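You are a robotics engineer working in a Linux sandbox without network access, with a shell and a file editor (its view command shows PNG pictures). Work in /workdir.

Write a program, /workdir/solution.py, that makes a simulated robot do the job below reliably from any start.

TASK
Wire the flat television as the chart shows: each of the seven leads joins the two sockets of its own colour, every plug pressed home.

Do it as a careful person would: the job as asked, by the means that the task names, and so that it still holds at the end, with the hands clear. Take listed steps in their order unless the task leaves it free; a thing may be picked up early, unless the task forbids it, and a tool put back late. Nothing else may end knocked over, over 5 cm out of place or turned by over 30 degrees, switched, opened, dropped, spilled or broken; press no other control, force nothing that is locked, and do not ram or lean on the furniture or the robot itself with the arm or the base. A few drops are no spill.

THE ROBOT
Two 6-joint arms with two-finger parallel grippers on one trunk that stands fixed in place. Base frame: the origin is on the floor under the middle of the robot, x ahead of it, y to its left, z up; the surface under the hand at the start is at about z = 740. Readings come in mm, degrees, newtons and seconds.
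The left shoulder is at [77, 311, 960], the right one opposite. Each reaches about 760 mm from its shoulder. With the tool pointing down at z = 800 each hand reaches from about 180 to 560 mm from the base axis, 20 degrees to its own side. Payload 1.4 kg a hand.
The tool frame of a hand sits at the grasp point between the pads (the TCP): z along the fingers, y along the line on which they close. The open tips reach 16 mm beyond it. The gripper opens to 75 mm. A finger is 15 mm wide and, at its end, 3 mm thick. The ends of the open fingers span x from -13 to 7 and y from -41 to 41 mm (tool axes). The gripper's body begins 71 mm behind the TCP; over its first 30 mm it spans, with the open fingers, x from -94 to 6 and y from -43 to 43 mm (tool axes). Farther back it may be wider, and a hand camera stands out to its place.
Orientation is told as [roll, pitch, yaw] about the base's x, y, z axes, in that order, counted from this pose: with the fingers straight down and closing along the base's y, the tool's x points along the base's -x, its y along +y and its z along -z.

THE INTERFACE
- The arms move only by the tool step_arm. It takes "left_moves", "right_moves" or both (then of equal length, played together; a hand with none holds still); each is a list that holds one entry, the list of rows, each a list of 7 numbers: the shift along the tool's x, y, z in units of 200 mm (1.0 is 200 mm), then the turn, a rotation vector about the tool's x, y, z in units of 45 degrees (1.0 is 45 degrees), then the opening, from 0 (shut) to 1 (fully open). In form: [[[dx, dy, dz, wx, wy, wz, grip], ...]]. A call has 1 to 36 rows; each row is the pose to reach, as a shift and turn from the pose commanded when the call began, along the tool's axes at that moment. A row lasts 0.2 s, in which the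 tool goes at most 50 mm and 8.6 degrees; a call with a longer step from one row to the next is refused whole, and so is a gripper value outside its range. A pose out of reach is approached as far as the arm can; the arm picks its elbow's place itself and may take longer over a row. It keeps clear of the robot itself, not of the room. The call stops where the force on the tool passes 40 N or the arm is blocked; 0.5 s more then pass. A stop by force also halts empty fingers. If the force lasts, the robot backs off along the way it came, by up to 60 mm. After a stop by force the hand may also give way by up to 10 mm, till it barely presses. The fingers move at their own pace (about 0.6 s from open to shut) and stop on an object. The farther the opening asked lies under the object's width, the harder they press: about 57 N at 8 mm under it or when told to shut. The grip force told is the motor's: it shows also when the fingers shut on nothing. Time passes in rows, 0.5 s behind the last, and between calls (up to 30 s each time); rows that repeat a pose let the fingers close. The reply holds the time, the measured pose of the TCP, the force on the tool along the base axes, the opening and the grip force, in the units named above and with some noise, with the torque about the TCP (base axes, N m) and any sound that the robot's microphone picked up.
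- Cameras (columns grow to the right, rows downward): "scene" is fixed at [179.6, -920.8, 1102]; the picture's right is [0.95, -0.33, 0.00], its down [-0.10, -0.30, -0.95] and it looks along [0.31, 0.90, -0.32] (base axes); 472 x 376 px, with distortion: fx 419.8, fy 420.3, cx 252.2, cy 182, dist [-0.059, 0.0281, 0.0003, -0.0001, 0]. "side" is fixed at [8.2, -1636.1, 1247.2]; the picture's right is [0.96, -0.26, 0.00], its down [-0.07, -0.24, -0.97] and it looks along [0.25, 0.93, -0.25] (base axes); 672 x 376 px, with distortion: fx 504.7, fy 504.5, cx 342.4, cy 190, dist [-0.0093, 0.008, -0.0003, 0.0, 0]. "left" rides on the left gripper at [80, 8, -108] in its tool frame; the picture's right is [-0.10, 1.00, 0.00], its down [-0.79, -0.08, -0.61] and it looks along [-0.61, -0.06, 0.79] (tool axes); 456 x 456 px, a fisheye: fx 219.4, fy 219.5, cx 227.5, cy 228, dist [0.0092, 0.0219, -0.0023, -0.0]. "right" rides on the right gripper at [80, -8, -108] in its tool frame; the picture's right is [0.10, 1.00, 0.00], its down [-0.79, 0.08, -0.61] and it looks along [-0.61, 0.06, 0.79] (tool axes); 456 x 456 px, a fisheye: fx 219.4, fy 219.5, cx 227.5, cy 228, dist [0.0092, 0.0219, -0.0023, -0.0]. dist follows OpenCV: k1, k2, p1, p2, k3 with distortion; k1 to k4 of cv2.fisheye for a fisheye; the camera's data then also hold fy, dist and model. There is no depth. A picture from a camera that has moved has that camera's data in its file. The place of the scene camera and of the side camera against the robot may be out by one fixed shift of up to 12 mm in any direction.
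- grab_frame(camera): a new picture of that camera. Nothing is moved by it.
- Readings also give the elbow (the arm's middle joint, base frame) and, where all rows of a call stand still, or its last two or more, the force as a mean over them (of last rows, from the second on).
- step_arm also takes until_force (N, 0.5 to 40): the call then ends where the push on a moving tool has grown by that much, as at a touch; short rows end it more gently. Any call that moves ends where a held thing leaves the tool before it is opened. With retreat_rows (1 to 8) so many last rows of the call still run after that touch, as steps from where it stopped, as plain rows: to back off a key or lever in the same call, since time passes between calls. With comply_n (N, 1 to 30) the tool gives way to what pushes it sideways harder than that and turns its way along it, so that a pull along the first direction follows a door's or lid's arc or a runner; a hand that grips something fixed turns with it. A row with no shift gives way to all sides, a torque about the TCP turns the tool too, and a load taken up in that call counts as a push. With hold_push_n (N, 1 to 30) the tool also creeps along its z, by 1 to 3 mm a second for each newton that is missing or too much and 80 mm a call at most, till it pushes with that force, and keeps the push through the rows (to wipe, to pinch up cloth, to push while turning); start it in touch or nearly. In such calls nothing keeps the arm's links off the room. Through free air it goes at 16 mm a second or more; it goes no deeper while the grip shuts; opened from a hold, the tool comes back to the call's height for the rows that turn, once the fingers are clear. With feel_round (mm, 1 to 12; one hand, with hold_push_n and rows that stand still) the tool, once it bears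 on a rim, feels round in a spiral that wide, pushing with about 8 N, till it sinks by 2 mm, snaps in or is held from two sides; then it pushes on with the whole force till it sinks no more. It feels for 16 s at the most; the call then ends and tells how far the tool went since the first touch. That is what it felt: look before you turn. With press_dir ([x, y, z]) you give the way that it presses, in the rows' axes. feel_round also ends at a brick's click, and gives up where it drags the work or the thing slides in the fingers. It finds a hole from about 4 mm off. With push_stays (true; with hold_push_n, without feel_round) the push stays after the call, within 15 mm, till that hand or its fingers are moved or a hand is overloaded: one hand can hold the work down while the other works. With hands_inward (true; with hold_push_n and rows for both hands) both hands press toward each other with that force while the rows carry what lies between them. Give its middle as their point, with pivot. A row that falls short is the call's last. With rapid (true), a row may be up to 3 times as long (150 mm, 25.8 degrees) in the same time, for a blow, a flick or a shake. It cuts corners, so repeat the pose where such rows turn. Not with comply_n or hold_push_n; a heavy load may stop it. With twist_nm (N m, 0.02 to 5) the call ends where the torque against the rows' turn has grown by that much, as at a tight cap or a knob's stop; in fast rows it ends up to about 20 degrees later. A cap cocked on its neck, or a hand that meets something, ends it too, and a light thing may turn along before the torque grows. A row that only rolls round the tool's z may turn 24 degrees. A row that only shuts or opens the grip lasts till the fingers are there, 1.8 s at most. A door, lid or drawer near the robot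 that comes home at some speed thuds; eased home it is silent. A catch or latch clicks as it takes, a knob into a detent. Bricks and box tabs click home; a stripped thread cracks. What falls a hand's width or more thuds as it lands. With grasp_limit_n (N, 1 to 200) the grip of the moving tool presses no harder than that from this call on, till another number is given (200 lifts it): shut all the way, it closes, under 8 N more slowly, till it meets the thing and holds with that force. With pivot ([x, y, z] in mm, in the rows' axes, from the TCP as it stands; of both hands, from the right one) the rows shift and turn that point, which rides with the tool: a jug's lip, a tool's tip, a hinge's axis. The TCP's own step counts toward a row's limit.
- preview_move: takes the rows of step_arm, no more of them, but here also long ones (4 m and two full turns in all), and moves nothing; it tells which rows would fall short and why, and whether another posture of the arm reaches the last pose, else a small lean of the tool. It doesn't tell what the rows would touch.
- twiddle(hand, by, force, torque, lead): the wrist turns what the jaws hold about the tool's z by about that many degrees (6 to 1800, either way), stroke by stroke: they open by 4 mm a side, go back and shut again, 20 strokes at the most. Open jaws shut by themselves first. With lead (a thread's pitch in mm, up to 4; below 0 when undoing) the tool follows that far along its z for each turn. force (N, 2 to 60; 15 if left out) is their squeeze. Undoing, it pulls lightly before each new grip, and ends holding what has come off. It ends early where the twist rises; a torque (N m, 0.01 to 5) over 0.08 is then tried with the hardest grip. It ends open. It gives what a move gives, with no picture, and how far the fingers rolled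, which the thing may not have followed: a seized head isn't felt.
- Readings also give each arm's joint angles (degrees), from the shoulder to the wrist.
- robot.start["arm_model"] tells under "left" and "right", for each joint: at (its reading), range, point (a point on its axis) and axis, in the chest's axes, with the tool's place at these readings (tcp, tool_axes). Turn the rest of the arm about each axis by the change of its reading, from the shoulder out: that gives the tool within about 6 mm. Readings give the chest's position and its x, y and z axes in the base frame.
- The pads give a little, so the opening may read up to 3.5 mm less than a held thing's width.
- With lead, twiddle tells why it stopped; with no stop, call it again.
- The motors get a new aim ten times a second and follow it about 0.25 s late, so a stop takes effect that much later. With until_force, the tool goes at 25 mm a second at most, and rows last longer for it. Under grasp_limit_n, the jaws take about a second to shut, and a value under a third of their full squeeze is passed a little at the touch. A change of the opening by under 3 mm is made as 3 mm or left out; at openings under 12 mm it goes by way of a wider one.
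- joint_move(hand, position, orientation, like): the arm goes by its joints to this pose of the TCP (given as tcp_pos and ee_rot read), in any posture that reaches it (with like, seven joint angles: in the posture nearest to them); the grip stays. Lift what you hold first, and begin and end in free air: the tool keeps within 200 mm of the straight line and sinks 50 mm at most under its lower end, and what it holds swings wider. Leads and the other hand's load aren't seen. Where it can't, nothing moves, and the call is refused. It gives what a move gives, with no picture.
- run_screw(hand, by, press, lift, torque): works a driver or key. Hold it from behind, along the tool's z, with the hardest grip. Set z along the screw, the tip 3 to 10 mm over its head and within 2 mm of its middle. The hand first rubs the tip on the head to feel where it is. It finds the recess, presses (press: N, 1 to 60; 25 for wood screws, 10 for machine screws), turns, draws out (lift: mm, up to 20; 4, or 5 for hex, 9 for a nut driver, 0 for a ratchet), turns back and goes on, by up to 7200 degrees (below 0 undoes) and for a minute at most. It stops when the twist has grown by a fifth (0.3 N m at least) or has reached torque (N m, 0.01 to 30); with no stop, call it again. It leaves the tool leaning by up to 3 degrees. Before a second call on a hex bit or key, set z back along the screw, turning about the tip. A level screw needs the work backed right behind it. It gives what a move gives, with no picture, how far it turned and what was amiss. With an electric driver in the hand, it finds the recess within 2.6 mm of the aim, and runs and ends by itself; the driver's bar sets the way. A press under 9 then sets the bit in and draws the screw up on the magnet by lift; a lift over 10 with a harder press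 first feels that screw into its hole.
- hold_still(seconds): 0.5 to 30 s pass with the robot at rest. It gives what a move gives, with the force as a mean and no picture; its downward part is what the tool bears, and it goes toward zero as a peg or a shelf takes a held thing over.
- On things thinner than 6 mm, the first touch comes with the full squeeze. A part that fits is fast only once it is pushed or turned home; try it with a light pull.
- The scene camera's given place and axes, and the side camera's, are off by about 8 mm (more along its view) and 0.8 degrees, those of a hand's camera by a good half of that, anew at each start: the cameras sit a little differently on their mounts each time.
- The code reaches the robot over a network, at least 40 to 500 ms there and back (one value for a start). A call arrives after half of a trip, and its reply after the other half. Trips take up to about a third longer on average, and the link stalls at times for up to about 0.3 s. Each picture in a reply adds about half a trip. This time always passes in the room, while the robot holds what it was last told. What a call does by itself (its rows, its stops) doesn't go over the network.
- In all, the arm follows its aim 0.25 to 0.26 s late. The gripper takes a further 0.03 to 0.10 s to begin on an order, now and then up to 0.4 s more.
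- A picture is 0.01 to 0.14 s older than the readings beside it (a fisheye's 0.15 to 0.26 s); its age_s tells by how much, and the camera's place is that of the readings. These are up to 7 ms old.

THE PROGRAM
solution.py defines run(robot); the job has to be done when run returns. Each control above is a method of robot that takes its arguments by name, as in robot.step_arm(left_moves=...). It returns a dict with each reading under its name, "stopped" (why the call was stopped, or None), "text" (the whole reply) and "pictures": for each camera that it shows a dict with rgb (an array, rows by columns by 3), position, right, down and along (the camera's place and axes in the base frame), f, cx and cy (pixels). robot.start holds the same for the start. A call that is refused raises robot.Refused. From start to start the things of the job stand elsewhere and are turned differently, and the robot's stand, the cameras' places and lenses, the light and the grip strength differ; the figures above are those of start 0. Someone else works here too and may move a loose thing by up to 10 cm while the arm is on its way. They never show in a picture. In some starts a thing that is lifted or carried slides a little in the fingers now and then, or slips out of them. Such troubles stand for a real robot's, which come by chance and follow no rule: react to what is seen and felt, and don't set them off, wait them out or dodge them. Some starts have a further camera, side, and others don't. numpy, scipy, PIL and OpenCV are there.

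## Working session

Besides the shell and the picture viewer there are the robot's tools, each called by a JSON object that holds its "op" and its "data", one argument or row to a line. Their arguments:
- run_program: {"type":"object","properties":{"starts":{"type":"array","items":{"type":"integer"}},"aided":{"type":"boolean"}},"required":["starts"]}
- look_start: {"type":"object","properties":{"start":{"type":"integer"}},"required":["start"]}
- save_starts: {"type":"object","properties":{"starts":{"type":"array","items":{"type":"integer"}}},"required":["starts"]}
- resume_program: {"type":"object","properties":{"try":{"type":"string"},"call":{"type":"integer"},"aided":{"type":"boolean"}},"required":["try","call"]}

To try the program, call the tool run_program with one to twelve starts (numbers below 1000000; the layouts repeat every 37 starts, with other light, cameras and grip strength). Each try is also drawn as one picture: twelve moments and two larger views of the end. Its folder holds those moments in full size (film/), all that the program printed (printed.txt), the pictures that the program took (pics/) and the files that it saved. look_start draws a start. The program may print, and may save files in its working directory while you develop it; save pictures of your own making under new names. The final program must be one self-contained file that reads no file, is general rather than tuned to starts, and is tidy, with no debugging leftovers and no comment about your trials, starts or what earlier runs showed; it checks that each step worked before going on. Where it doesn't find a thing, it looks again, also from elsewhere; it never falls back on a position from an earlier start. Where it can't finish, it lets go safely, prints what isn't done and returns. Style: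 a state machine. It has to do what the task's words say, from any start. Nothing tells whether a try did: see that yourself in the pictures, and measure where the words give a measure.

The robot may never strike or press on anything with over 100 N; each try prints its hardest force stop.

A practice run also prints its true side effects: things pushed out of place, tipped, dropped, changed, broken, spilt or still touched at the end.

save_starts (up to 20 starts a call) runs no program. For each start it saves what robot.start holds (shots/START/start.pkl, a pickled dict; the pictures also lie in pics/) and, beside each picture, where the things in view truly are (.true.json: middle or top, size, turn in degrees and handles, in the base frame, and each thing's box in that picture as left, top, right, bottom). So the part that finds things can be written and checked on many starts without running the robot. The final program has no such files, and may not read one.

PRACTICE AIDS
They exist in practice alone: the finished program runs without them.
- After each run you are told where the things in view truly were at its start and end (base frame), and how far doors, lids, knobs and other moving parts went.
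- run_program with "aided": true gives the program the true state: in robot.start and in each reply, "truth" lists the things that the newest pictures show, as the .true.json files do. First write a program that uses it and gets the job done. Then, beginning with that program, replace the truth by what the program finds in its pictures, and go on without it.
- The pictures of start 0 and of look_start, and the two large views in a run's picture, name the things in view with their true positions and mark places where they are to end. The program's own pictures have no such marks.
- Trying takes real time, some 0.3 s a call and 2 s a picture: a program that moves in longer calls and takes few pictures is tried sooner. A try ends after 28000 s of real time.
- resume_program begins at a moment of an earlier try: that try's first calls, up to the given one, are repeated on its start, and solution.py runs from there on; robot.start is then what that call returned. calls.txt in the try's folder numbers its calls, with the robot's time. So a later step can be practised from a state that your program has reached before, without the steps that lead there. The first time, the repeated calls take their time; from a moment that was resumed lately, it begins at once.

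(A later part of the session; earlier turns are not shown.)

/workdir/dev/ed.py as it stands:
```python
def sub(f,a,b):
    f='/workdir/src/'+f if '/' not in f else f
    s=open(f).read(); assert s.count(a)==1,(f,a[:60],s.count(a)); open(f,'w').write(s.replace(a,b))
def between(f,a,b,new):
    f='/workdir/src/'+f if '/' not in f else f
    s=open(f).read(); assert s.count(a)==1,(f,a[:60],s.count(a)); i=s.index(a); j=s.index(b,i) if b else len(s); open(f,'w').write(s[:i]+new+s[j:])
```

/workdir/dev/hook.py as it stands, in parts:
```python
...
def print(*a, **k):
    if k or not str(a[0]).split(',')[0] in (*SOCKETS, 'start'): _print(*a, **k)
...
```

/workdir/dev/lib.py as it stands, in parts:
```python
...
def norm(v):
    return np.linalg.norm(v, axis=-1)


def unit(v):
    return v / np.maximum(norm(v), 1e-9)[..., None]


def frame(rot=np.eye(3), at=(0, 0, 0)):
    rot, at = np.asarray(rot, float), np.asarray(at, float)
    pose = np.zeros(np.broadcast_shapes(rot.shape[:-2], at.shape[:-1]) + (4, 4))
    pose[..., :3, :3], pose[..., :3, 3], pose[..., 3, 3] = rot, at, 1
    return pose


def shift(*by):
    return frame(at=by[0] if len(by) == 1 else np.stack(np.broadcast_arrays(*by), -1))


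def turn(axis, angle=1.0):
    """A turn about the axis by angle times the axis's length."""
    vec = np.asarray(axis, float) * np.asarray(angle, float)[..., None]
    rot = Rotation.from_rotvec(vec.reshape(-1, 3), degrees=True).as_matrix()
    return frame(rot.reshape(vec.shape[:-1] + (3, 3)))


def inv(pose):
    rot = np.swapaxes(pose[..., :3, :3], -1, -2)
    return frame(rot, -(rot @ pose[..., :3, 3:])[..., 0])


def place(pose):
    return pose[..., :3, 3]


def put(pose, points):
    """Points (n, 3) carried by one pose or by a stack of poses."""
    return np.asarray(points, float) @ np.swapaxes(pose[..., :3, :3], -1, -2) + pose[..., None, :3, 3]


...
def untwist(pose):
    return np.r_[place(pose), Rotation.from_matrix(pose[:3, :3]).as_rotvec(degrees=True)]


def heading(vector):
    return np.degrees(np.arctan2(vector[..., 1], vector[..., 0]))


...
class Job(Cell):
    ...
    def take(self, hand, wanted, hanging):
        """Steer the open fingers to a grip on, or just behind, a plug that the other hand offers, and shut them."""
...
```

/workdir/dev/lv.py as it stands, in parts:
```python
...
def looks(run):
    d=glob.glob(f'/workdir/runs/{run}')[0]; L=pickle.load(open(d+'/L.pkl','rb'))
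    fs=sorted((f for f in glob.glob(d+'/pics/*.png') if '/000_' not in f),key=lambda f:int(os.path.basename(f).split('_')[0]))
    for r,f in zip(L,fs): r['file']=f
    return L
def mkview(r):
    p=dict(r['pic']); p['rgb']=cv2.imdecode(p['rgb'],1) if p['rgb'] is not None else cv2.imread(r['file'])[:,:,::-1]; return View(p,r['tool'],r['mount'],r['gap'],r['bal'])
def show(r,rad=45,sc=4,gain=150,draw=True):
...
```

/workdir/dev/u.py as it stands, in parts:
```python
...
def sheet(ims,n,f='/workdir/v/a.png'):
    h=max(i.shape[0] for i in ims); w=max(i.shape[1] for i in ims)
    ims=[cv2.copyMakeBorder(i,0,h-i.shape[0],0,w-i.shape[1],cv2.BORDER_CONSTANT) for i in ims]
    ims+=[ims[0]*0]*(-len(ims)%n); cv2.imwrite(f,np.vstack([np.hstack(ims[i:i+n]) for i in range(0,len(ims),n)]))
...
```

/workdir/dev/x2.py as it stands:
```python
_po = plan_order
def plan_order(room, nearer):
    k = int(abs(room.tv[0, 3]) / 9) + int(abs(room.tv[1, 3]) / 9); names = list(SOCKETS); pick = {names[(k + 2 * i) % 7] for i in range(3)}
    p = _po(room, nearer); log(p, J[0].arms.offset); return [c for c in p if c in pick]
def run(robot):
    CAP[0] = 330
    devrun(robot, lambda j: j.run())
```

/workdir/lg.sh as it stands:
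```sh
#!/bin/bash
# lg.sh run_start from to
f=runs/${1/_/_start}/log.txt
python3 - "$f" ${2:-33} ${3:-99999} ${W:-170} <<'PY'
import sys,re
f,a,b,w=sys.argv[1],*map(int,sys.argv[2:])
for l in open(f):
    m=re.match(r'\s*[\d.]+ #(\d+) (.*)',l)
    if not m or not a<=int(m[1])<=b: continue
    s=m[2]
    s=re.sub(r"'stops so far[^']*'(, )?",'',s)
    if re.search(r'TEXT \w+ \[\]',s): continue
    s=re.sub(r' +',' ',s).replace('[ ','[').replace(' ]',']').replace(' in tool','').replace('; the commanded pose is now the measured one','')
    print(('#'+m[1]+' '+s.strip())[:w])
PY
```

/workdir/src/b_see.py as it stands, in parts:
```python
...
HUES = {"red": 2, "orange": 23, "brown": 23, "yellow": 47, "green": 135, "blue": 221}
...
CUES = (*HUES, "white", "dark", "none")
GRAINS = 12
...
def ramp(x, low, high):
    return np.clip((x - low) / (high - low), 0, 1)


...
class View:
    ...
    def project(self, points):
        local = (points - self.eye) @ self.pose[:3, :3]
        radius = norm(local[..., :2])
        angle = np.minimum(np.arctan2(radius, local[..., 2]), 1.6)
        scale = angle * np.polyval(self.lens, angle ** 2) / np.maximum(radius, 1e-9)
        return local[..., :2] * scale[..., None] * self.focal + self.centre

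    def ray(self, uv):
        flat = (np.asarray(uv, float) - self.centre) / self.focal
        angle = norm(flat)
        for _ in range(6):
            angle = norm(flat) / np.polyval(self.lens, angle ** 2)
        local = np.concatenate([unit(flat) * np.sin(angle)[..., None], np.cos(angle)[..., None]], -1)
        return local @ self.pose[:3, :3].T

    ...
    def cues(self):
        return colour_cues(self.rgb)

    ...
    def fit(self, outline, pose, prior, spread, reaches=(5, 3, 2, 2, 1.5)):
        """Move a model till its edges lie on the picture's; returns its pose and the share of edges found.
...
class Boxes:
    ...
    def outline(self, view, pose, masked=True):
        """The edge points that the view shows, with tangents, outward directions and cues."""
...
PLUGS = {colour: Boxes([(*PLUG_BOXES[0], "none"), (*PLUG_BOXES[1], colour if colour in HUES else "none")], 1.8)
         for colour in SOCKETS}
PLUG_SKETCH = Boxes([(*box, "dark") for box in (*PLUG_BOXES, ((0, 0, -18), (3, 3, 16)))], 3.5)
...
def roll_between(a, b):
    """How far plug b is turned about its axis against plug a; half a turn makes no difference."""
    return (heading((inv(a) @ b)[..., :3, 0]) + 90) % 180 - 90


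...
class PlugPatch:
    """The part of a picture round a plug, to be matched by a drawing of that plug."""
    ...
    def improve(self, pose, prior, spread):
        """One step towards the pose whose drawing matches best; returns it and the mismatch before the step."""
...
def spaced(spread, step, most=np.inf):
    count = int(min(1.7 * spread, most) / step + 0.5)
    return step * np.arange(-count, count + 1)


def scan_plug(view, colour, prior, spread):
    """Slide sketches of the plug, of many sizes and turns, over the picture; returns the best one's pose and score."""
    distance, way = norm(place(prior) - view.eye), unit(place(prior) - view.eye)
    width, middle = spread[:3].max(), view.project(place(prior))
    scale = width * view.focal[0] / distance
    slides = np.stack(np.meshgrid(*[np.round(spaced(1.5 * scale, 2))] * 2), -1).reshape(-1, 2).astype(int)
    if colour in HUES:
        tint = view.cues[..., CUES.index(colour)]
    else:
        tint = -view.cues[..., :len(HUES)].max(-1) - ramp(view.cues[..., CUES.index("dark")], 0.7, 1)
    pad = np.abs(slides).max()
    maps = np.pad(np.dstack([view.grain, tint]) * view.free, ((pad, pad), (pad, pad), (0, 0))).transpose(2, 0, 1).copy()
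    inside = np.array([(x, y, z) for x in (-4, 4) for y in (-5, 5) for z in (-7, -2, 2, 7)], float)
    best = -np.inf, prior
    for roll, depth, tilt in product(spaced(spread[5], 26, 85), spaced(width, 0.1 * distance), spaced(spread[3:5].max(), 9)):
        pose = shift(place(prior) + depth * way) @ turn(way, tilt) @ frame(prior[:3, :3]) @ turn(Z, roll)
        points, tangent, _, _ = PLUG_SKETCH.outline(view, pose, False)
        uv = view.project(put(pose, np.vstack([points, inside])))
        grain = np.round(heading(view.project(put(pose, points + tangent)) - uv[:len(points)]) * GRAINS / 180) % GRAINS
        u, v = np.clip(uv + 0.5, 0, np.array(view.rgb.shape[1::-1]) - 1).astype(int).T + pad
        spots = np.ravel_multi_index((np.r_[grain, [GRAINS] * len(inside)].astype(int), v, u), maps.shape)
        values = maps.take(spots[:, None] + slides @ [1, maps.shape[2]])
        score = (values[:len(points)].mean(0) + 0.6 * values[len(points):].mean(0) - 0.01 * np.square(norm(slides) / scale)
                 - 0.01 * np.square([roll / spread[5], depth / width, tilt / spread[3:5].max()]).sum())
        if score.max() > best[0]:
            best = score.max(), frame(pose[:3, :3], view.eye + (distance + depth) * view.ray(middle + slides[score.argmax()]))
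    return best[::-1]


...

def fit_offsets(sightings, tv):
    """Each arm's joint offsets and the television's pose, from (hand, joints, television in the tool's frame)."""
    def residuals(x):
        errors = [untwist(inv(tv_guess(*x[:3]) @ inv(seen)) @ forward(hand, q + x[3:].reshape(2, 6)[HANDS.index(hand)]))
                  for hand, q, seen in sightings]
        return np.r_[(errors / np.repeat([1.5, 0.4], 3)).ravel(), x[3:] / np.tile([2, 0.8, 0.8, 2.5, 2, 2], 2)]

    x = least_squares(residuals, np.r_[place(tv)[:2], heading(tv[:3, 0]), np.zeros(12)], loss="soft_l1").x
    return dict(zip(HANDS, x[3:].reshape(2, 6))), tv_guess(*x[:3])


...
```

View /workdir/v/a.png

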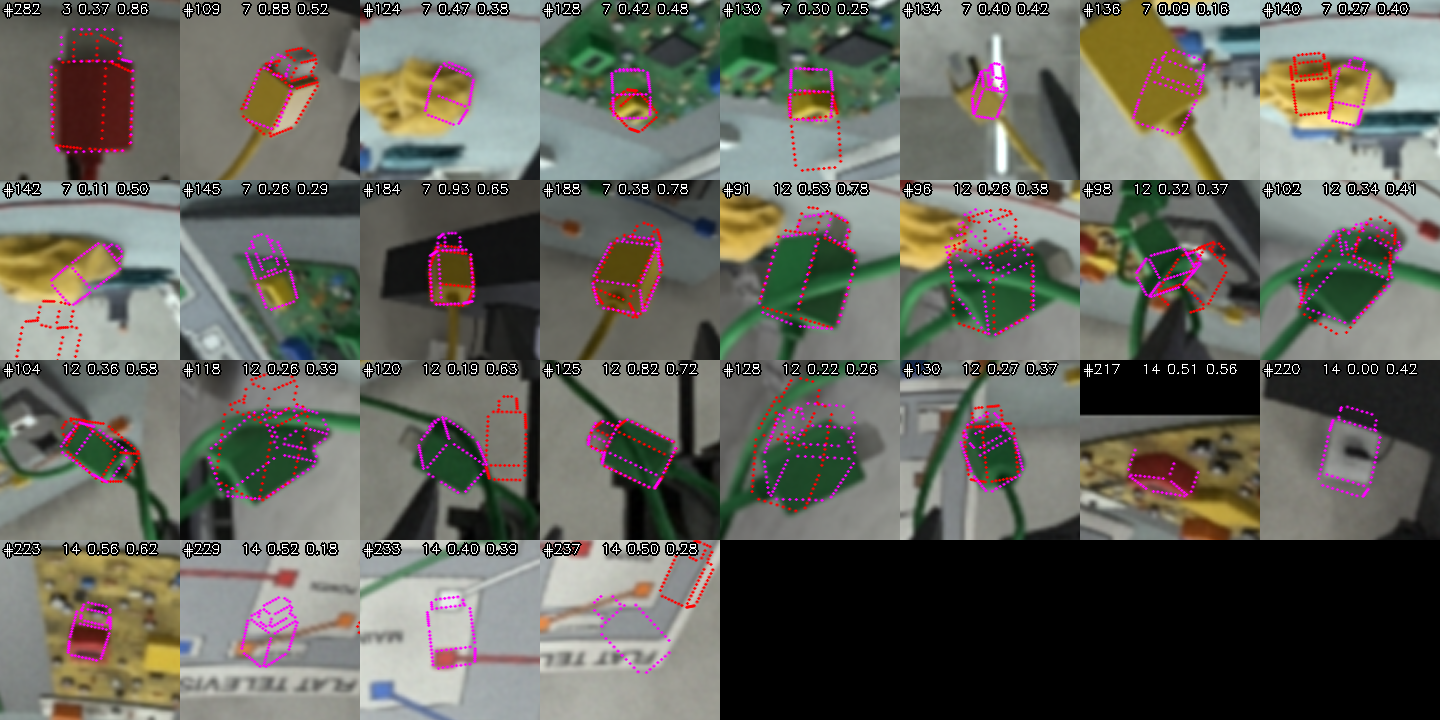

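```bash
cd /workdir && cat > dev/e1.py <<'EOF'
from ed import *
between('b_see.py','def scan_plug(','def fit_offsets','''class PlugScan:
    """Rates sketches of a plug, slid over a picture, by the run of the edges and by the colour inside."""
    INSIDE, RIM = np.array([(x, y, z) for x in (-4, 4) for y in (-5, 5) for z in (-7, -2, 2, 7)], float), 150

    def __init__(self, view, colour):
        if colour in HUES:
            tint = view.cues[..., CUES.index(colour)] - 0.7
        else:
            tint = -view.cues[..., :len(HUES)].max(-1) - ramp(view.cues[..., CUES.index("dark")], 0.7, 1)
        maps = np.moveaxis(np.dstack([view.grain, tint]) * view.free, -1, 0)
        self.view, self.maps = view, np.pad(maps, ((0, 0), (self.RIM,) * 2, (self.RIM,) * 2))

    def rate(self, pose, slides=np.zeros((1, 2), int)):
        points, tangent, _, _ = PLUG_SKETCH.outline(self.view, pose, False)
        uv = self.view.project(put(pose, np.vstack([points, self.INSIDE])))
        grain = np.round(heading(self.view.project(put(pose, points + tangent)) - uv[:len(points)]) * GRAINS / 180) % GRAINS
        u, v = np.clip(uv + 0.5, 0, np.array(self.view.rgb.shape[1::-1]) - 1).astype(int).T + self.RIM
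        spots = np.ravel_multi_index((np.r_[grain, [GRAINS] * len(self.INSIDE)].astype(int), v, u), self.maps.shape)
        group = np.r_[np.abs(tangent[:, 2]), [2] * len(self.INSIDE)] == np.arange(3)[:, None]
        weights = (group / np.maximum(group.sum(1, keepdims=True), 1)).astype(np.float32)
        across, along, tint = weights @ self.maps.take(spots[:, None] + slides @ [1, self.maps.shape[2]])
        return np.sqrt(np.maximum(across, 0.02) * np.maximum(along, 0.02)) + 0.6 * tint

    def search(self, prior, spread):
        """The pose of the best sketch among many of different sizes and turns."""
        view, width, swing = self.view, spread[:3].max(), spread[3:5].max()
        distance, way, middle = norm(place(prior) - view.eye), unit(place(prior) - view.eye), view.project(place(prior))
        scale = width * view.focal[0] / distance
        slides = np.stack(np.meshgrid(*[spaced(1.6 * scale, 2, self.RIM - 2)] * 2), -1).reshape(-1, 2)
        best = -np.inf, prior
        for roll, depth, tilt in product(spaced(spread[5], 26, 85), spaced(width, 0.09 * distance), spaced(swing, 9)):
            rot = (turn(way, tilt) @ prior @ turn(Z, roll))[:3, :3]
            score = self.rate(frame(rot, place(prior) + depth * way), slides)
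            score -= 0.01 * (np.square(norm(slides) / scale) + np.square([roll / spread[5], depth / width, tilt / swing]).sum())
            if score.max() > best[0]:
                best = score.max(), frame(rot, view.eye + (distance + depth) * view.ray(middle + slides[score.argmax()]))
        return best[1]


def find_plug(view, colour, prior, spread):
    """A plug's pose near a prior (spread: along and about the plug's axes), and how well it fits (0 to 1)."""
    model, spread, pose = PLUGS[colour], np.array(spread, float), prior
    scan = PlugScan(view, colour) if spread[:3].max() > 3 else None
    if scan:
        pose = scan.search(prior, spread)
    patch, guesses = PlugPatch(view, colour, pose), [pose]
    pose = pose @ turn(Z, roll_between(pose, prior))
    depths = (-8, 0, 8) if spread[:3].max() > 8 else (-4, 0, 4)
    guesses = [pose @ turn(Z, roll_between(pose, guesses[0]))]
    for roll in np.arange(-90, 90, 18.0):
        for depth in depths if abs(roll) < 2.5 * spread[5] else ():
            start = shift(depth * unit(place(pose) - view.eye)) @ pose @ turn(Z, roll)
            guess, _ = view.fit(model.outline, start, prior @ turn(Z, roll), np.minimum(spread, 12), (4, 3, 2, 1.5))
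            if all(norm(untwist(inv(other) @ guess) / np.repeat([1.5, 5], 3)) > 1 for other in guesses):
                guesses.append(guess)
    for keep, steps in ((4, 1), (2, 3), (1, 3), (1, 4)):
        ranked = []
        for guess in guesses:
            for _ in range(steps):
                guess, mismatch = patch.improve(guess, prior, spread)
            ranked.append((mismatch, guess))
        guesses = [guess for _, guess in sorted(ranked, key=lambda entry: entry[0])[:keep]]
    found = view.fit(model.outline, guesses[0], guesses[0], np.full(6, 0.05), (1.5,))[1]
    return guesses[0], (found + scan.rate(guesses[0])[0]) / 2 if scan else found


''')
sub('b_see.py','''        pose = scan.search(prior, spread)
    patch, guesses = PlugPatch(view, colour, pose), [pose]
    pose = pose @ turn(Z, roll_between(pose, prior))
    depths = (-8, 0, 8) if spread[:3].max() > 8 else (-4, 0, 4)
    guesses = [pose @ turn(Z, roll_between(pose, guesses[0]))]
''','''        pose = scan.search(prior, spread)
    patch, guesses = PlugPatch(view, colour, pose), [pose]
    pose = pose @ turn(Z, roll_between(pose, prior))
    depths = (-8, 0, 8) if spread[:3].max() > 8 else (-4, 0, 4)
''')
EOF
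cd dev && python e1.py && cd .. && ./build.sh dev/x2.py && cat > dev/t8.py <<'EOF'
from lv import *
from multiprocessing import Pool
def one(r):
    f=[f for f in r['fits'] if f[0]=='plug'][0]; v=mkview(r); t=time.time()
    pose,fo=find_plug(v,f[1],f[2],f[3]); t=time.time()-t
    return pose,fo,t
if __name__=='__main__':
    R=[]
    for run in sys.argv[1:]:
        for d in sorted(glob.glob(f'/workdir/runs/{run}')):
            for r in looks(os.path.basename(d)):
                f=[f for f in r['fits'] if f[0]=='plug']
                if f and f[0][3][:3].max()>3: r['run']=os.path.basename(d); r['truth']=None; R.append(r)
    res=Pool(2).map(one,R); ims=[]
    sc=np.array([x[1] for x in res]); print(np.histogram(sc,np.arange(0,1.11,.1))[0],np.mean([x[2] for x in res]))
    sel=[i for i in np.argsort(sc) if .3<sc[i]<.62]; print(len(sel))
    for i in sel[::1+len(sel)//61]:
        r=dict(R[i]); r['fits']=[('plug',r['colour'],0,0,*res[i][:2])]; r['state']=r['run'][9:]; r['h']=' '; ims.append(show(r,34,2.2))
    sheet(ims,10)
EOF
cd dev && export OMP_NUM_THREADS=1 && python t8.py '024_start[3457]' '024_start1[124]'
```

```text
[ 10   7   8   3   8  14  39  96 173  26   0] 0.476453681126275
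32
```

View /workdir/v/a.png

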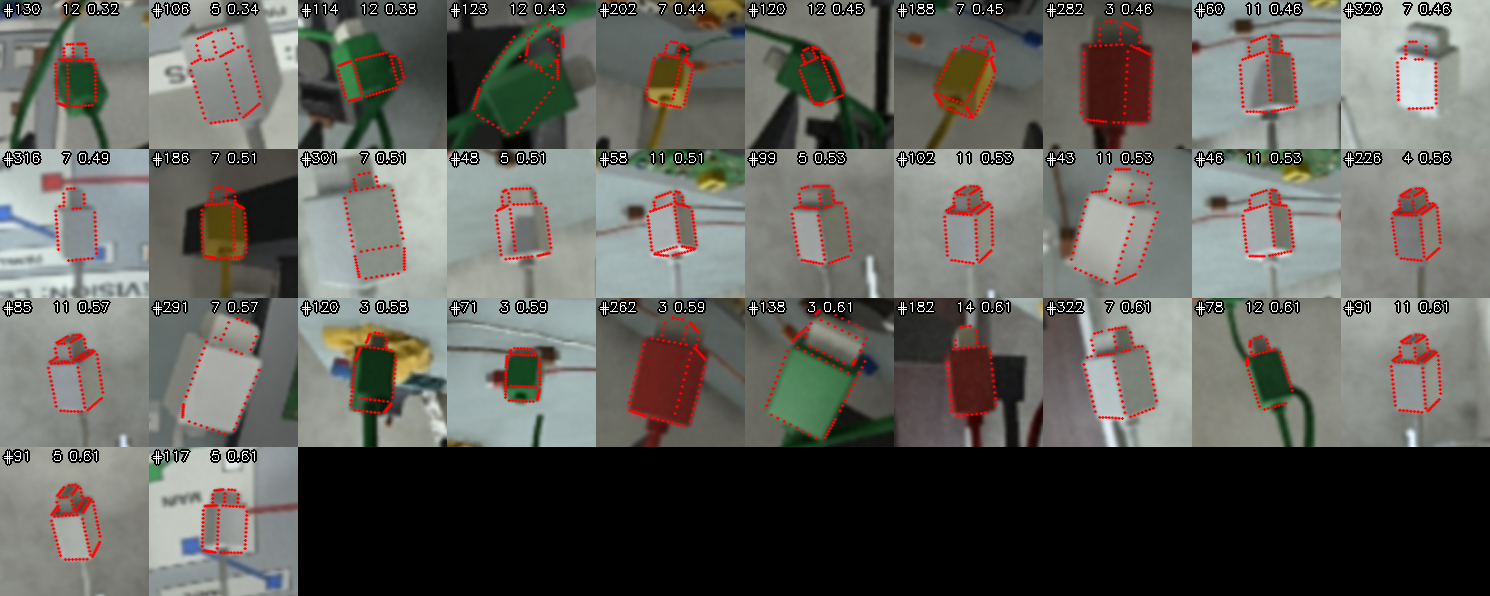

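```bash
cd /workdir && W=130 ./lg.sh 024_10 218 272 | grep "tip\|push\|ENTER\|TEXT" | cut -c1-125 | head -42;  W=130 ./lg.sh 024_3 150 206 | grep "tip\|ENTER\|TEXT" | cut -c1-125
```

```text
#220 tip [-4. -0.7 42.5] h 40.2 rot [-12. 13.9 -0.1] true [-4. 2.1 45.5] 178.0 18
#222 tip [-1.7 -6.9 11.2] h 10.2 rot [-12.5 13.9 0.4] true [-1.2 -4.1 14.9] 179.0 18
#224 tip [-2.9 -2.7 8.4] h 6.6 rot [-11.8 13.9 2.] true [-2.4 -0.3 11.6] -180.0 18
#226 push [-0.5 5.4 -13.] F [-4.5 -4.8 13.7]
#227 tip [1.4 -0. -0.5] h -0.1 rot [-1. 0.1 -0.7] true [-1.4 -0.6 2.8] 177.0 1
#227 ENTER ('right', ('yellow', 1), 90, False) [-3.2 -2.6 0.5] (14.0, 12.0) True
#228 push [-0.3 1.4 -22.] F [-3.6 -0.8 24.9]
#229 push [-0.4 1.4 -27.] F [-1.7 -0.1 28.5]
#230 push [-0.4 1.4 -27.] F [-1.2 -4.5 25.6]
#231 push [-0.4 1.4 -31.] F [-5. 0.9 31.6]
#232 push [-0.5 1.4 -35.] F [2. -0.5 34.8]
#233 push [-0. -0. -1.] F [-3.1 2.2 2.8]
#234 tip [0.6 -0.1 -2.8] h -2.6 rot [2. 0.1 -1.2] true [0.3 2.1 -0.5] 176.0 2
#237 tip [-1.2 -2.8 9.3] h 8.5 rot [-12.3 17.2 2.] true [-1.2 -0.1 13.] -179.0 21
#239 push [-0.5 5.4 -13.] F [-3.3 -4. 12.]
#240 tip [0.4 0. -1.4] h -1.3 rot [-0.8 0.8 -0.7] true [-1.2 -0.3 2.4] 176.0 1
#240 ENTER ('right', ('yellow', 1), 90, False) [-3.2 -2.2 0.5] (17.0, 12.0) True
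#241 push [-0.2 1.4 -22.] F [-3.6 -0.7 24.6]
#242 push [-0.3 1.4 -27.] F [-0.9 -1.1 27.7]
#243 push [-0.3 1.4 -27.] F [1.5 -3.3 27.9]
#244 push [-0.4 1.3 -31.] F [-3.8 0.6 31.6]
#245 push [-0.4 1.3 -35.] F [2.5 -0.5 35.3]
#246 push [-0. -0. -1.] F [-3. 0.5 2.9]
#247 tip [0.6 -0.1 -2.3] h -2.1 rot [1.1 1.4 -1.] true [0.1 2.4 -0.8] 176.0 2
#250 tip [2.5 -1.3 9.1] h 10.5 rot [11.7 15.9 -1.] true [2.4 1. 12.] 174.0 19
#252 tip [0.3 1. 9.3] h 9.5 rot [11.5 16.8 -2.4] true [1. 2.7 12.] 173.0 20
#254 tip [-0.5 2.1 8.4] h 8.1 rot [11.9 16.7 -1.6] true [-0.1 3.5 10.9] 173.0 20
#256 push [1.5 5.2 -13.] F [1.3 -4.6 13.1]
#257 tip [0.7 0. -1.9] h -1.7 rot [0.4 0. -1.] true [-1.1 0.8 1.9] 176.0 1
#257 ENTER ('right', ('yellow', 1), 90, False) [-0.7 2.6 0.5] (17.0, -12.0) True
#258 push [-0.1 1.3 -22.] F [-2.9 -0.5 24.7]
#259 push [-0.2 1.3 -27.] F [-1.2 0.4 29.2]
#260 push [-0.2 1.3 -27.] F [1.5 -3.1 25.5]
#261 push [-0.3 1.2 -31.] F [-5.2 1.3 32.1]
#262 push [-0.3 1.2 -35.] F [1.9 1.2 35.4]
#263 push [-0. -0. -1.] F [-1.7 0.6 4.2]
#264 tip [0.6 -0.1 -4.4] h -4.2 rot [0.7 0.4 -0.4] true [-0.6 1.7 -2.8] 176.0 1
#267 tip [-4.8 0.1 -4.] h -7.6 rot [-6.1 20. -3.3] true [-3.4 1.8 -0.6] 175.0 10
#269 tip [-5. -0.7 -4.2] h -7.9 rot [-8.5 19.5 -0.4] true [-3. 0.9 -1.] 175.0 10
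#152 tip [-1.7 4. 37.5] h 36.2 rot [13.5 13.7 -0.8]
#154 tip [0.3 1.7 7.6] h 7.8 rot [12.3 13.8 -0.6]
#156 tip [-3. 2.8 7.] h 4.7 rot [12.1 13.8 -2.1]
#159 tip [2.3 -0.5 -1.7] h -0.8 rot [0.7 -0.9 0.3]
#159 ENTER ('left', ('green', 0), -90, True) [-3.2 2.6 0.5] (14.0, -12.0) True
#166 tip [2.2 -0.5 -2.] h -1.1 rot [-0.2 -0.5 0.8]
#169 tip [-2. 1.7 5.] h 3.2 rot [12.1 16.8 -2.3]
#172 tip [2.4 -0.6 -1.8] h -0.8 rot [-0. 0. -0.]
#172 ENTER ('left', ('green', 0), -90, True) [-3.2 2.2 0.5] (17.0, -12.0) True
#179 tip [2.1 -0.6 -2.2] h -1.3 rot [-0.1 -0.6 0.8]
#182 tip [-0.5 -1.1 5.6] h 5.2 rot [-10.8 17. 1.4]
#185 tip [2.2 -0.6 -2.1] h -1.1 rot [-1.6 -0.2 0.4]
#185 ENTER ('left', ('green', 0), -90, True) [-0.7 -2.6 0.5] (17.0, 12.0) True
#192 tip [1.1 -0.4 -2.5] h -2.1 rot [0.2 -0.1 0.5]
#195 tip [-6.5 0.4 -0.2] h -6.6 rot [9. 20.3 1.1]
#197 tip [-6.4 0.6 0.4] h -6.2 rot [9.4 21.5 0.]
#199 tip [4.3 10.6 17.1] h 21.2 rot [15.5 20.2 -4.7]
#201 tip [-1.1 8.9 7.5] h 6.5 rot [13.5 18.9 -4.]
#203 TEXT step_arm ['heard: snap']
#204 tip [-5.6 0. -5.5] h -8.2 rot [0.7 2. 0.5]
#204 ENTER ('left', ('green', 0), -90, True) [-5.5 2.6 0.5] (20.0, -12.0) False
#206 tip [-5.5 0.1 -5.4] h -8.0 rot [0.8 1.7 0.2]
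```

```bash
cd /workdir && for a in "024_0 75 140" "024_7 214 253" "024_8 295 330"; do echo == $a; W=230 ./lg.sh $a | grep "SEAT\|tip\|push\|ENTER\|TEXT" | sed 's/out of reach, approached as far as the arm can//; s/step_arm//; s/ENTER.*False)/E/' | cut -c1-150; done
```

```text
== 024_0 75 140
#75 SEAT orange [('left', ('orange', 1), 0, False), ('left', ('orange', 0), -90, False)] {'right': (43, 90, 50), 'left': (0, 48, -1)}
#77 tip [1.1 3.6 47.4] h 47.9 rot [-14.2 12.9 -0.4] true [0.8 8. 50.1] -14.0 27
#79 tip [-2. -7.5 10.3] h 9.3 rot [-11.2 13.1 0.3] true [-1.5 -7.8 13.4] -13.0 26
#81 tip [-3.3 -5.3 9.3] h 7.5 rot [-12.2 13.8 1.3] true [-3.3 -5.2 12.2] -12.0 27
#83 tip [-2.2 -3.4 10.] h 8.8 rot [-12.1 13.8 1.4] true [-2.5 -3.1 13.2] -12.0 27
#85 TEXT  ['stopped in row 19 (left hand): the force on the tool passed its limit at 40 N (the readings are from after the stop)']
#86 SEAT orange [('left', ('orange', 1), 0, False), ('left', ('orange', 0), -90, False)] {'right': (43, 90, 50), 'left': (0, 48, 0)}
#88 tip [-5.3 8.9 35.8] h 32.8 rot [-9.3 14.8 2.] true [-6.1 7.5 39.4] -12.0 28
#90 tip [-2.6 -0.6 6.2] h 4.8 rot [-13.6 15. 2.3] true [-1.9 -0.2 9.9] -13.0 30
#92 tip [-2.7 -0.1 3.9] h 2.4 rot [-12. 14.3 2.2] true [-2.9 0.1 7.7] -13.0 29
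#94 tip [-4.6 -2.4 2.4] h -0.1 rot [-12.1 14.3 4.5] true [-4.8 -2.6 5.7] -14.0 29
#96 tip [-5.4 0.2 4.2] h 1.3 rot [-10.8 14.8 2.2] true [-5.4 0.1 7.5] -17.0 29
#98 push [2.4 3.7 -13.] F [2.6 -3.1 10.3]
#99 tip [-0.4 21.9 -11.3] h -11.4 rot [2.3 1.7 -1.7] true [3.3 21.3 -5.6] -12.0 14
#99 E [-3.2 -2.6 0.5] (14.0, 12.0) False
#102 tip [-8.2 0.2 4.2] h -1.0 rot [-11.7 18. 2.3] true [-8.1 0.4 8.5] -13.0 32
#104 tip [-3.5 -0.1 6.3] h 4.1 rot [-11.8 17.5 2.6] true [-2.8 0.4 9.5] -13.0 31
#106 tip [-4.3 -1.9 4.8] h 2.2 rot [-12.2 17.1 2.2] true [-3.3 -1.9 7.6] -14.0 31
#108 push [2.4 3.7 -13.] F [3.5 -2.5 10.5]
#109 tip [1.9 20.4 -11.1] h -10.6 rot [1.8 0.7 1.9] true [6.3 19.5 -5.8] -8.0 13
#109 E [-3.2 -2.2 0.5] (17.0, 12.0) False
#111 TEXT  ['left hand : row 3 (row 3: the arm would meet the other arm; short by 8.0 mm and 4.0 degrees)',]
#112 tip [6.1 1.2 30.2] h 33.2 rot [7.4 11.3 1.2] true [0.8 6. 27.2] -6.0 26
#113 TEXT  ['left hand : row 1 (row 1: the arm would meet the other arm; short by 6.0 mm and 5.0 degrees)',]
#114 tip [4.4 2.8 30.1] h 32.4 rot [9.3 12.3 1.4] true [5.4 3.9 31.] -6.0 26
#115 TEXT  ['left hand : row 1 (row 1: the arm would meet the other arm; short by 6.0 mm and 4.0 degrees)',]
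#116 tip [4.5 2.6 30.3] h 32.6 rot [9.1 12.4 1.4] true [5.5 4. 31.] -6.0 26
#117 TEXT  ['left hand : row 1 (row 1: the arm would meet the other arm; short by 8.0 mm and 5.0 degrees)',]
#118 tip [4.6 2.6 30.3] h 32.7 rot [9.3 12.3 1.4] true [5.5 4.1 31.9] -6.0 26
#119 TEXT  ['left hand : row 1 (row 1: the arm would meet the other arm; short by 10.0 mm and 5.0 degrees)',]
#120 TEXT  ['left hand : row 1 (row 1: the arm would meet the other arm; short by 18.0 mm and 4.0 degrees)',]
#120 push [1.1 -4.2 -13.] F [-5.4 4.1 0.1]
#121 tip [4.6 2.3 30.4] h 32.7 rot [9.3 12.3 1.4] true [5.5 4.1 32.1] -6.0 26
#121 E [-0.7 2.6 0.5] (17.0, -12.0) False
#122 TEXT  ['left hand : row 1 (row 1: the arm would meet the other arm; short by 7.0 mm and 4.0 degrees)',]
#124 tip [-21.8 -9.5 -2.4] h -19.9 rot [-8. 24.4 0.3] true [-20.8 -8.1 1.3] -18.0 37
#126 tip [-13.9 -4.8 -3.2] h -13.3 rot [-10.2 22.3 0.2] true [-13.3 -3.4 0.2] -19.0 36
#128 tip [-7. -3.4 5.4] h 0.6 rot [-11.4 20.3 1.1] true [-6.1 -2.7 9.2] -18.0 34
#130 push [2.4 3.6 -13.] F [3.6 -3.9 9.3]
#131 tip [5.8 20.5 -10.9] h -9.3 rot [1.8 0.2 -1.6] true [10.2 20. -5.7] -11.0 13
#131 E [-5.5 -2.6 0.5] (20.0, 12.0) False
#134 tip [-6.5 -4.3 5.9] h 1.3 rot [-12. 20.9 3.3] true [-5.8 -4.2 9.4] -13.0 36
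#136 tip [-3.1 -4.2 6.7] h 4.6 rot [-12. 20.1 1.6] true [-2.6 -3.7 10.3] -14.0 35
#138 TEXT  ['stopped in row 22 (left hand): the arm was blocked (hand on something outside)']
== 024_7 214 253
#214 SEAT yellow [('right', ('yellow', 1), 0, False), ('right', ('yellow', 0), 90, False)] {'left': (45, 90, 52), 'right': (0, 51, -1)}
#215 TEXT  ['left hand : row 19 (row 19: the arm would meet the other arm; short by 9.0 mm and 1.0 degrees)']
#216 tip [12.6 8.2 47.6] h 53.2 rot [-11.2 9.8 3.2] true [18.5 10.6 48.9] 7.0 15
#217 TEXT  ['right hand : row 1 (row 1: the arm would meet the other arm; short by 9.0 mm and 4.0 degrees)']
#218 tip [-3.9 1.2 43.5] h 41.5 rot [-11.1 13.7 0.2] true [5. 5.2 45.6] 5.0 17
#219 TEXT  ['right hand : row 1 (row 1: the arm would meet the other arm; short by 16.0 mm and 1.0 degrees)']
#220 tip [-3.6 1.3 43.6] h 41.7 rot [-11. 13.9 0.5] true [5.1 6.2 45.6] 5.0 17
#221 TEXT  ['right hand : row 1 (row 1: the arm would meet the other arm; short by 15.0 mm and 1.0 degrees)']
#222 tip [-3.6 1.4 43.6] h 41.8 rot [-11. 13.9 0.5] true [5.2 6.2 45.6] 5.0 17
#223 TEXT  ['right hand : row 1 (row 1: the arm would meet the other arm; short by 15.0 mm and 1.0 degrees)']
#224 tip [-3.6 1.5 43.7] h 41.8 rot [-11. 13.9 0.4] true [6.1 6.1 45.6] 5.0 17
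#225 TEXT  ['right hand : row 1 (row 1: the arm would meet the other arm; short by 18.0 mm and 1.0 degrees)']
#226 TEXT  ['right hand : row 1 (row 1: the arm would meet the other arm; short by 20.0 mm and 2.0 degrees)']
#226 push [1.6 4. -13.] F [-4.6 -4.3 0.2]
#227 tip [-3.4 1.7 43.7] h 41.9 rot [-11. 13.9 0.6] true [6.2 6.1 45.6] 5.0 17
#227 E [-3.2 -2.6 0.5] (14.0, 12.0) False
#228 TEXT  ['right hand : row 1 (row 1: the arm would meet the other arm; short by 10.0 mm and 1.0 degrees)']
#229 TEXT  ['right hand : row 1 (row 1: the arm would meet the other arm; short by 16.0 mm and 1.0 degrees)']
#230 tip [-3.3 1.8 43.8] h 42.1 rot [-11. 13.9 0.7] true [6.2 6.3 45.6] 5.0 17
#231 TEXT  ['right hand : row 1 (row 1: the arm would meet the other arm; short by 15.0 mm and 2.0 degrees)']
#232 tip [-3.4 1.9 43.9] h 42.1 rot [-11. 13.9 0.8] true [6.2 6.3 45.6] 5.0 17
#233 TEXT  ['right hand : row 1 (row 1: the arm would meet the other arm; short by 15.0 mm and 2.0 degrees)']
#234 tip [-3.2 2. 43.8] h 42.1 rot [-11. 13.9 0.7] true [6.2 6.3 45.5] 5.0 17
#235 TEXT  ['right hand : row 1 (row 1: the arm would meet the other arm; short by 15.0 mm and 2.0 degrees)']
#236 tip [-3.2 2.1 43.9] h 42.2 rot [-11. 13.9 0.7] true [6.2 6.3 45.6] 5.0 17
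#237 TEXT  ['right hand : row 1 (row 1: the arm would meet the other arm; short by 20.0 mm and 2.0 degrees)']
#238 TEXT  ['right hand : row 1 (row 1: the arm would meet the other arm; short by 19.0 mm and 2.0 degrees)']
#238 push [1.6 4. -13.] F [-2.9 -4.5 -0.3]
#239 tip [-3.1 2.3 43.9] h 42.3 rot [-10.9 13.8 0.7] true [6.3 7.4 45.5] 5.0 17
#239 E [-3.2 -2.2 0.5] (17.0, 12.0) False
#240 TEXT  ['right hand : row 1 (row 1: the arm would meet the other arm; short by 8.0 mm and 2.0 degrees)']
#242 tip [-0.5 1.5 0.8] h 0.5 rot [11.4 17.3 2.] true [8.9 7.9 4.6] 10.0 20
#244 tip [-0.2 1.8 0.7] h 0.5 rot [11.8 17.1 0.2] true [9. 8.2 4.1] 8.0 20
#246 tip [0.9 0.6 2.8] h 3.3 rot [11.3 16.6 -1.2] true [9.7 6.7 6.1] 7.0 19
#248 tip [0.7 1.4 5.] h 5.4 rot [11.5 16.8 -2.1] true [9.9 8. 7.7] 6.0 19
#250 push [1.8 -4. -13.] F [-1.2 3.6 13.]
#251 tip [-0.4 -0.1 -1.7] h -1.8 rot [0.7 1.4 0.3] true [12.3 9.3 4.5] 6.0 1
#251 E [-0.7 2.6 0.5] (17.0, -12.0) True
#252 TEXT  ['heard: snap', 'stopped in row 6 (right hand): the arm was blocked']
== 024_8 295 330
#295 SEAT yellow [('right', ('yellow', 1), 90, False), ('right', ('yellow', 0), 0, False)] {'right': (0, 49, 2)}
#297 tip [-1.3 6.8 29.5] h 28.9 rot [-8.4 14.1 1.9] true [-8.7 6.3 31.9] 0.0 30
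#299 tip [-1.7 6.2 5.1] h 4.2 rot [-13.1 13.4 2.] true [-9.9 7.3 8.4] -1.0 30
#301 tip [-2. 1.5 7.4] h 6.3 rot [-9.4 13.7 0.6] true [-10. 3.4 10.4] -1.0 30
#303 tip [-3.5 -1.9 7.1] h 5.2 rot [-12. 14.2 2.6] true [-12.3 -0.5 9.9] -1.0 31
#305 push [1.8 3.9 -13.] F [3.3 3.9 4.2]
#306 tip [-9. 34.5 -11.6] h -14.0 rot [6.8 2.2 3.2] true [-16.4 35.6 -8.9] 8.0 18
#306 E [-3.2 -2.6 0.5] (14.0, 12.0) False
#309 tip [-1.4 -0.6 8.3] h 7.4 rot [-11.2 17.8 3.] true [-9.8 0.7 12.2] -1.0 34
#311 push [1.7 3.9 -13.] F [5.5 3.1 4.4]
#312 tip [-7.2 33.3 -11.6] h -13.5 rot [6.4 2.2 3.5] true [-13. 33.3 -8.5] 8.0 18
#312 E [-3.2 -2.2 0.5] (17.0, 12.0) False
#315 tip [-1.4 2.9 9.5] h 8.7 rot [11.9 17.3 -1.1] true [-9.6 3.5 13.6] 6.0 33
#317 push [1.7 -4.1 -13.] F [1.6 0.1 6.6]
#318 tip [-40.3 -68.3 -35.8] h -53.8 rot [-13.6 10.3 -3.3] true [-46. -69.3 -32.5] -7.0 29
#318 E [-0.7 2.6 0.5] (17.0, -12.0) False
#321 tip [-7.7 1.6 3.7] h -1.7 rot [-10.9 20.2 2.3] true [-15.2 3.8 7.5] -1.0 37
#323 tip [-4.3 -2. 7.4] h 4.5 rot [-12. 19.7 2.7] true [-12. -0.5 11.2] -2.0 37
#325 push [1.7 3.9 -13.] F [3.8 2.7 4.7]
#326 tip [-7.3 30.7 -10.7] h -12.7 rot [7.1 2.4 4.7] true [-13.8 30.2 -7.8] 7.0 19
#326 E [-5.5 -2.6 0.5] (20.0, 12.0) False
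#329 tip [-5. -1.9 6.3] h 2.8 rot [-11.9 20.9 3.2] true [-12.4 -0.5 10.4] -3.0 39
```

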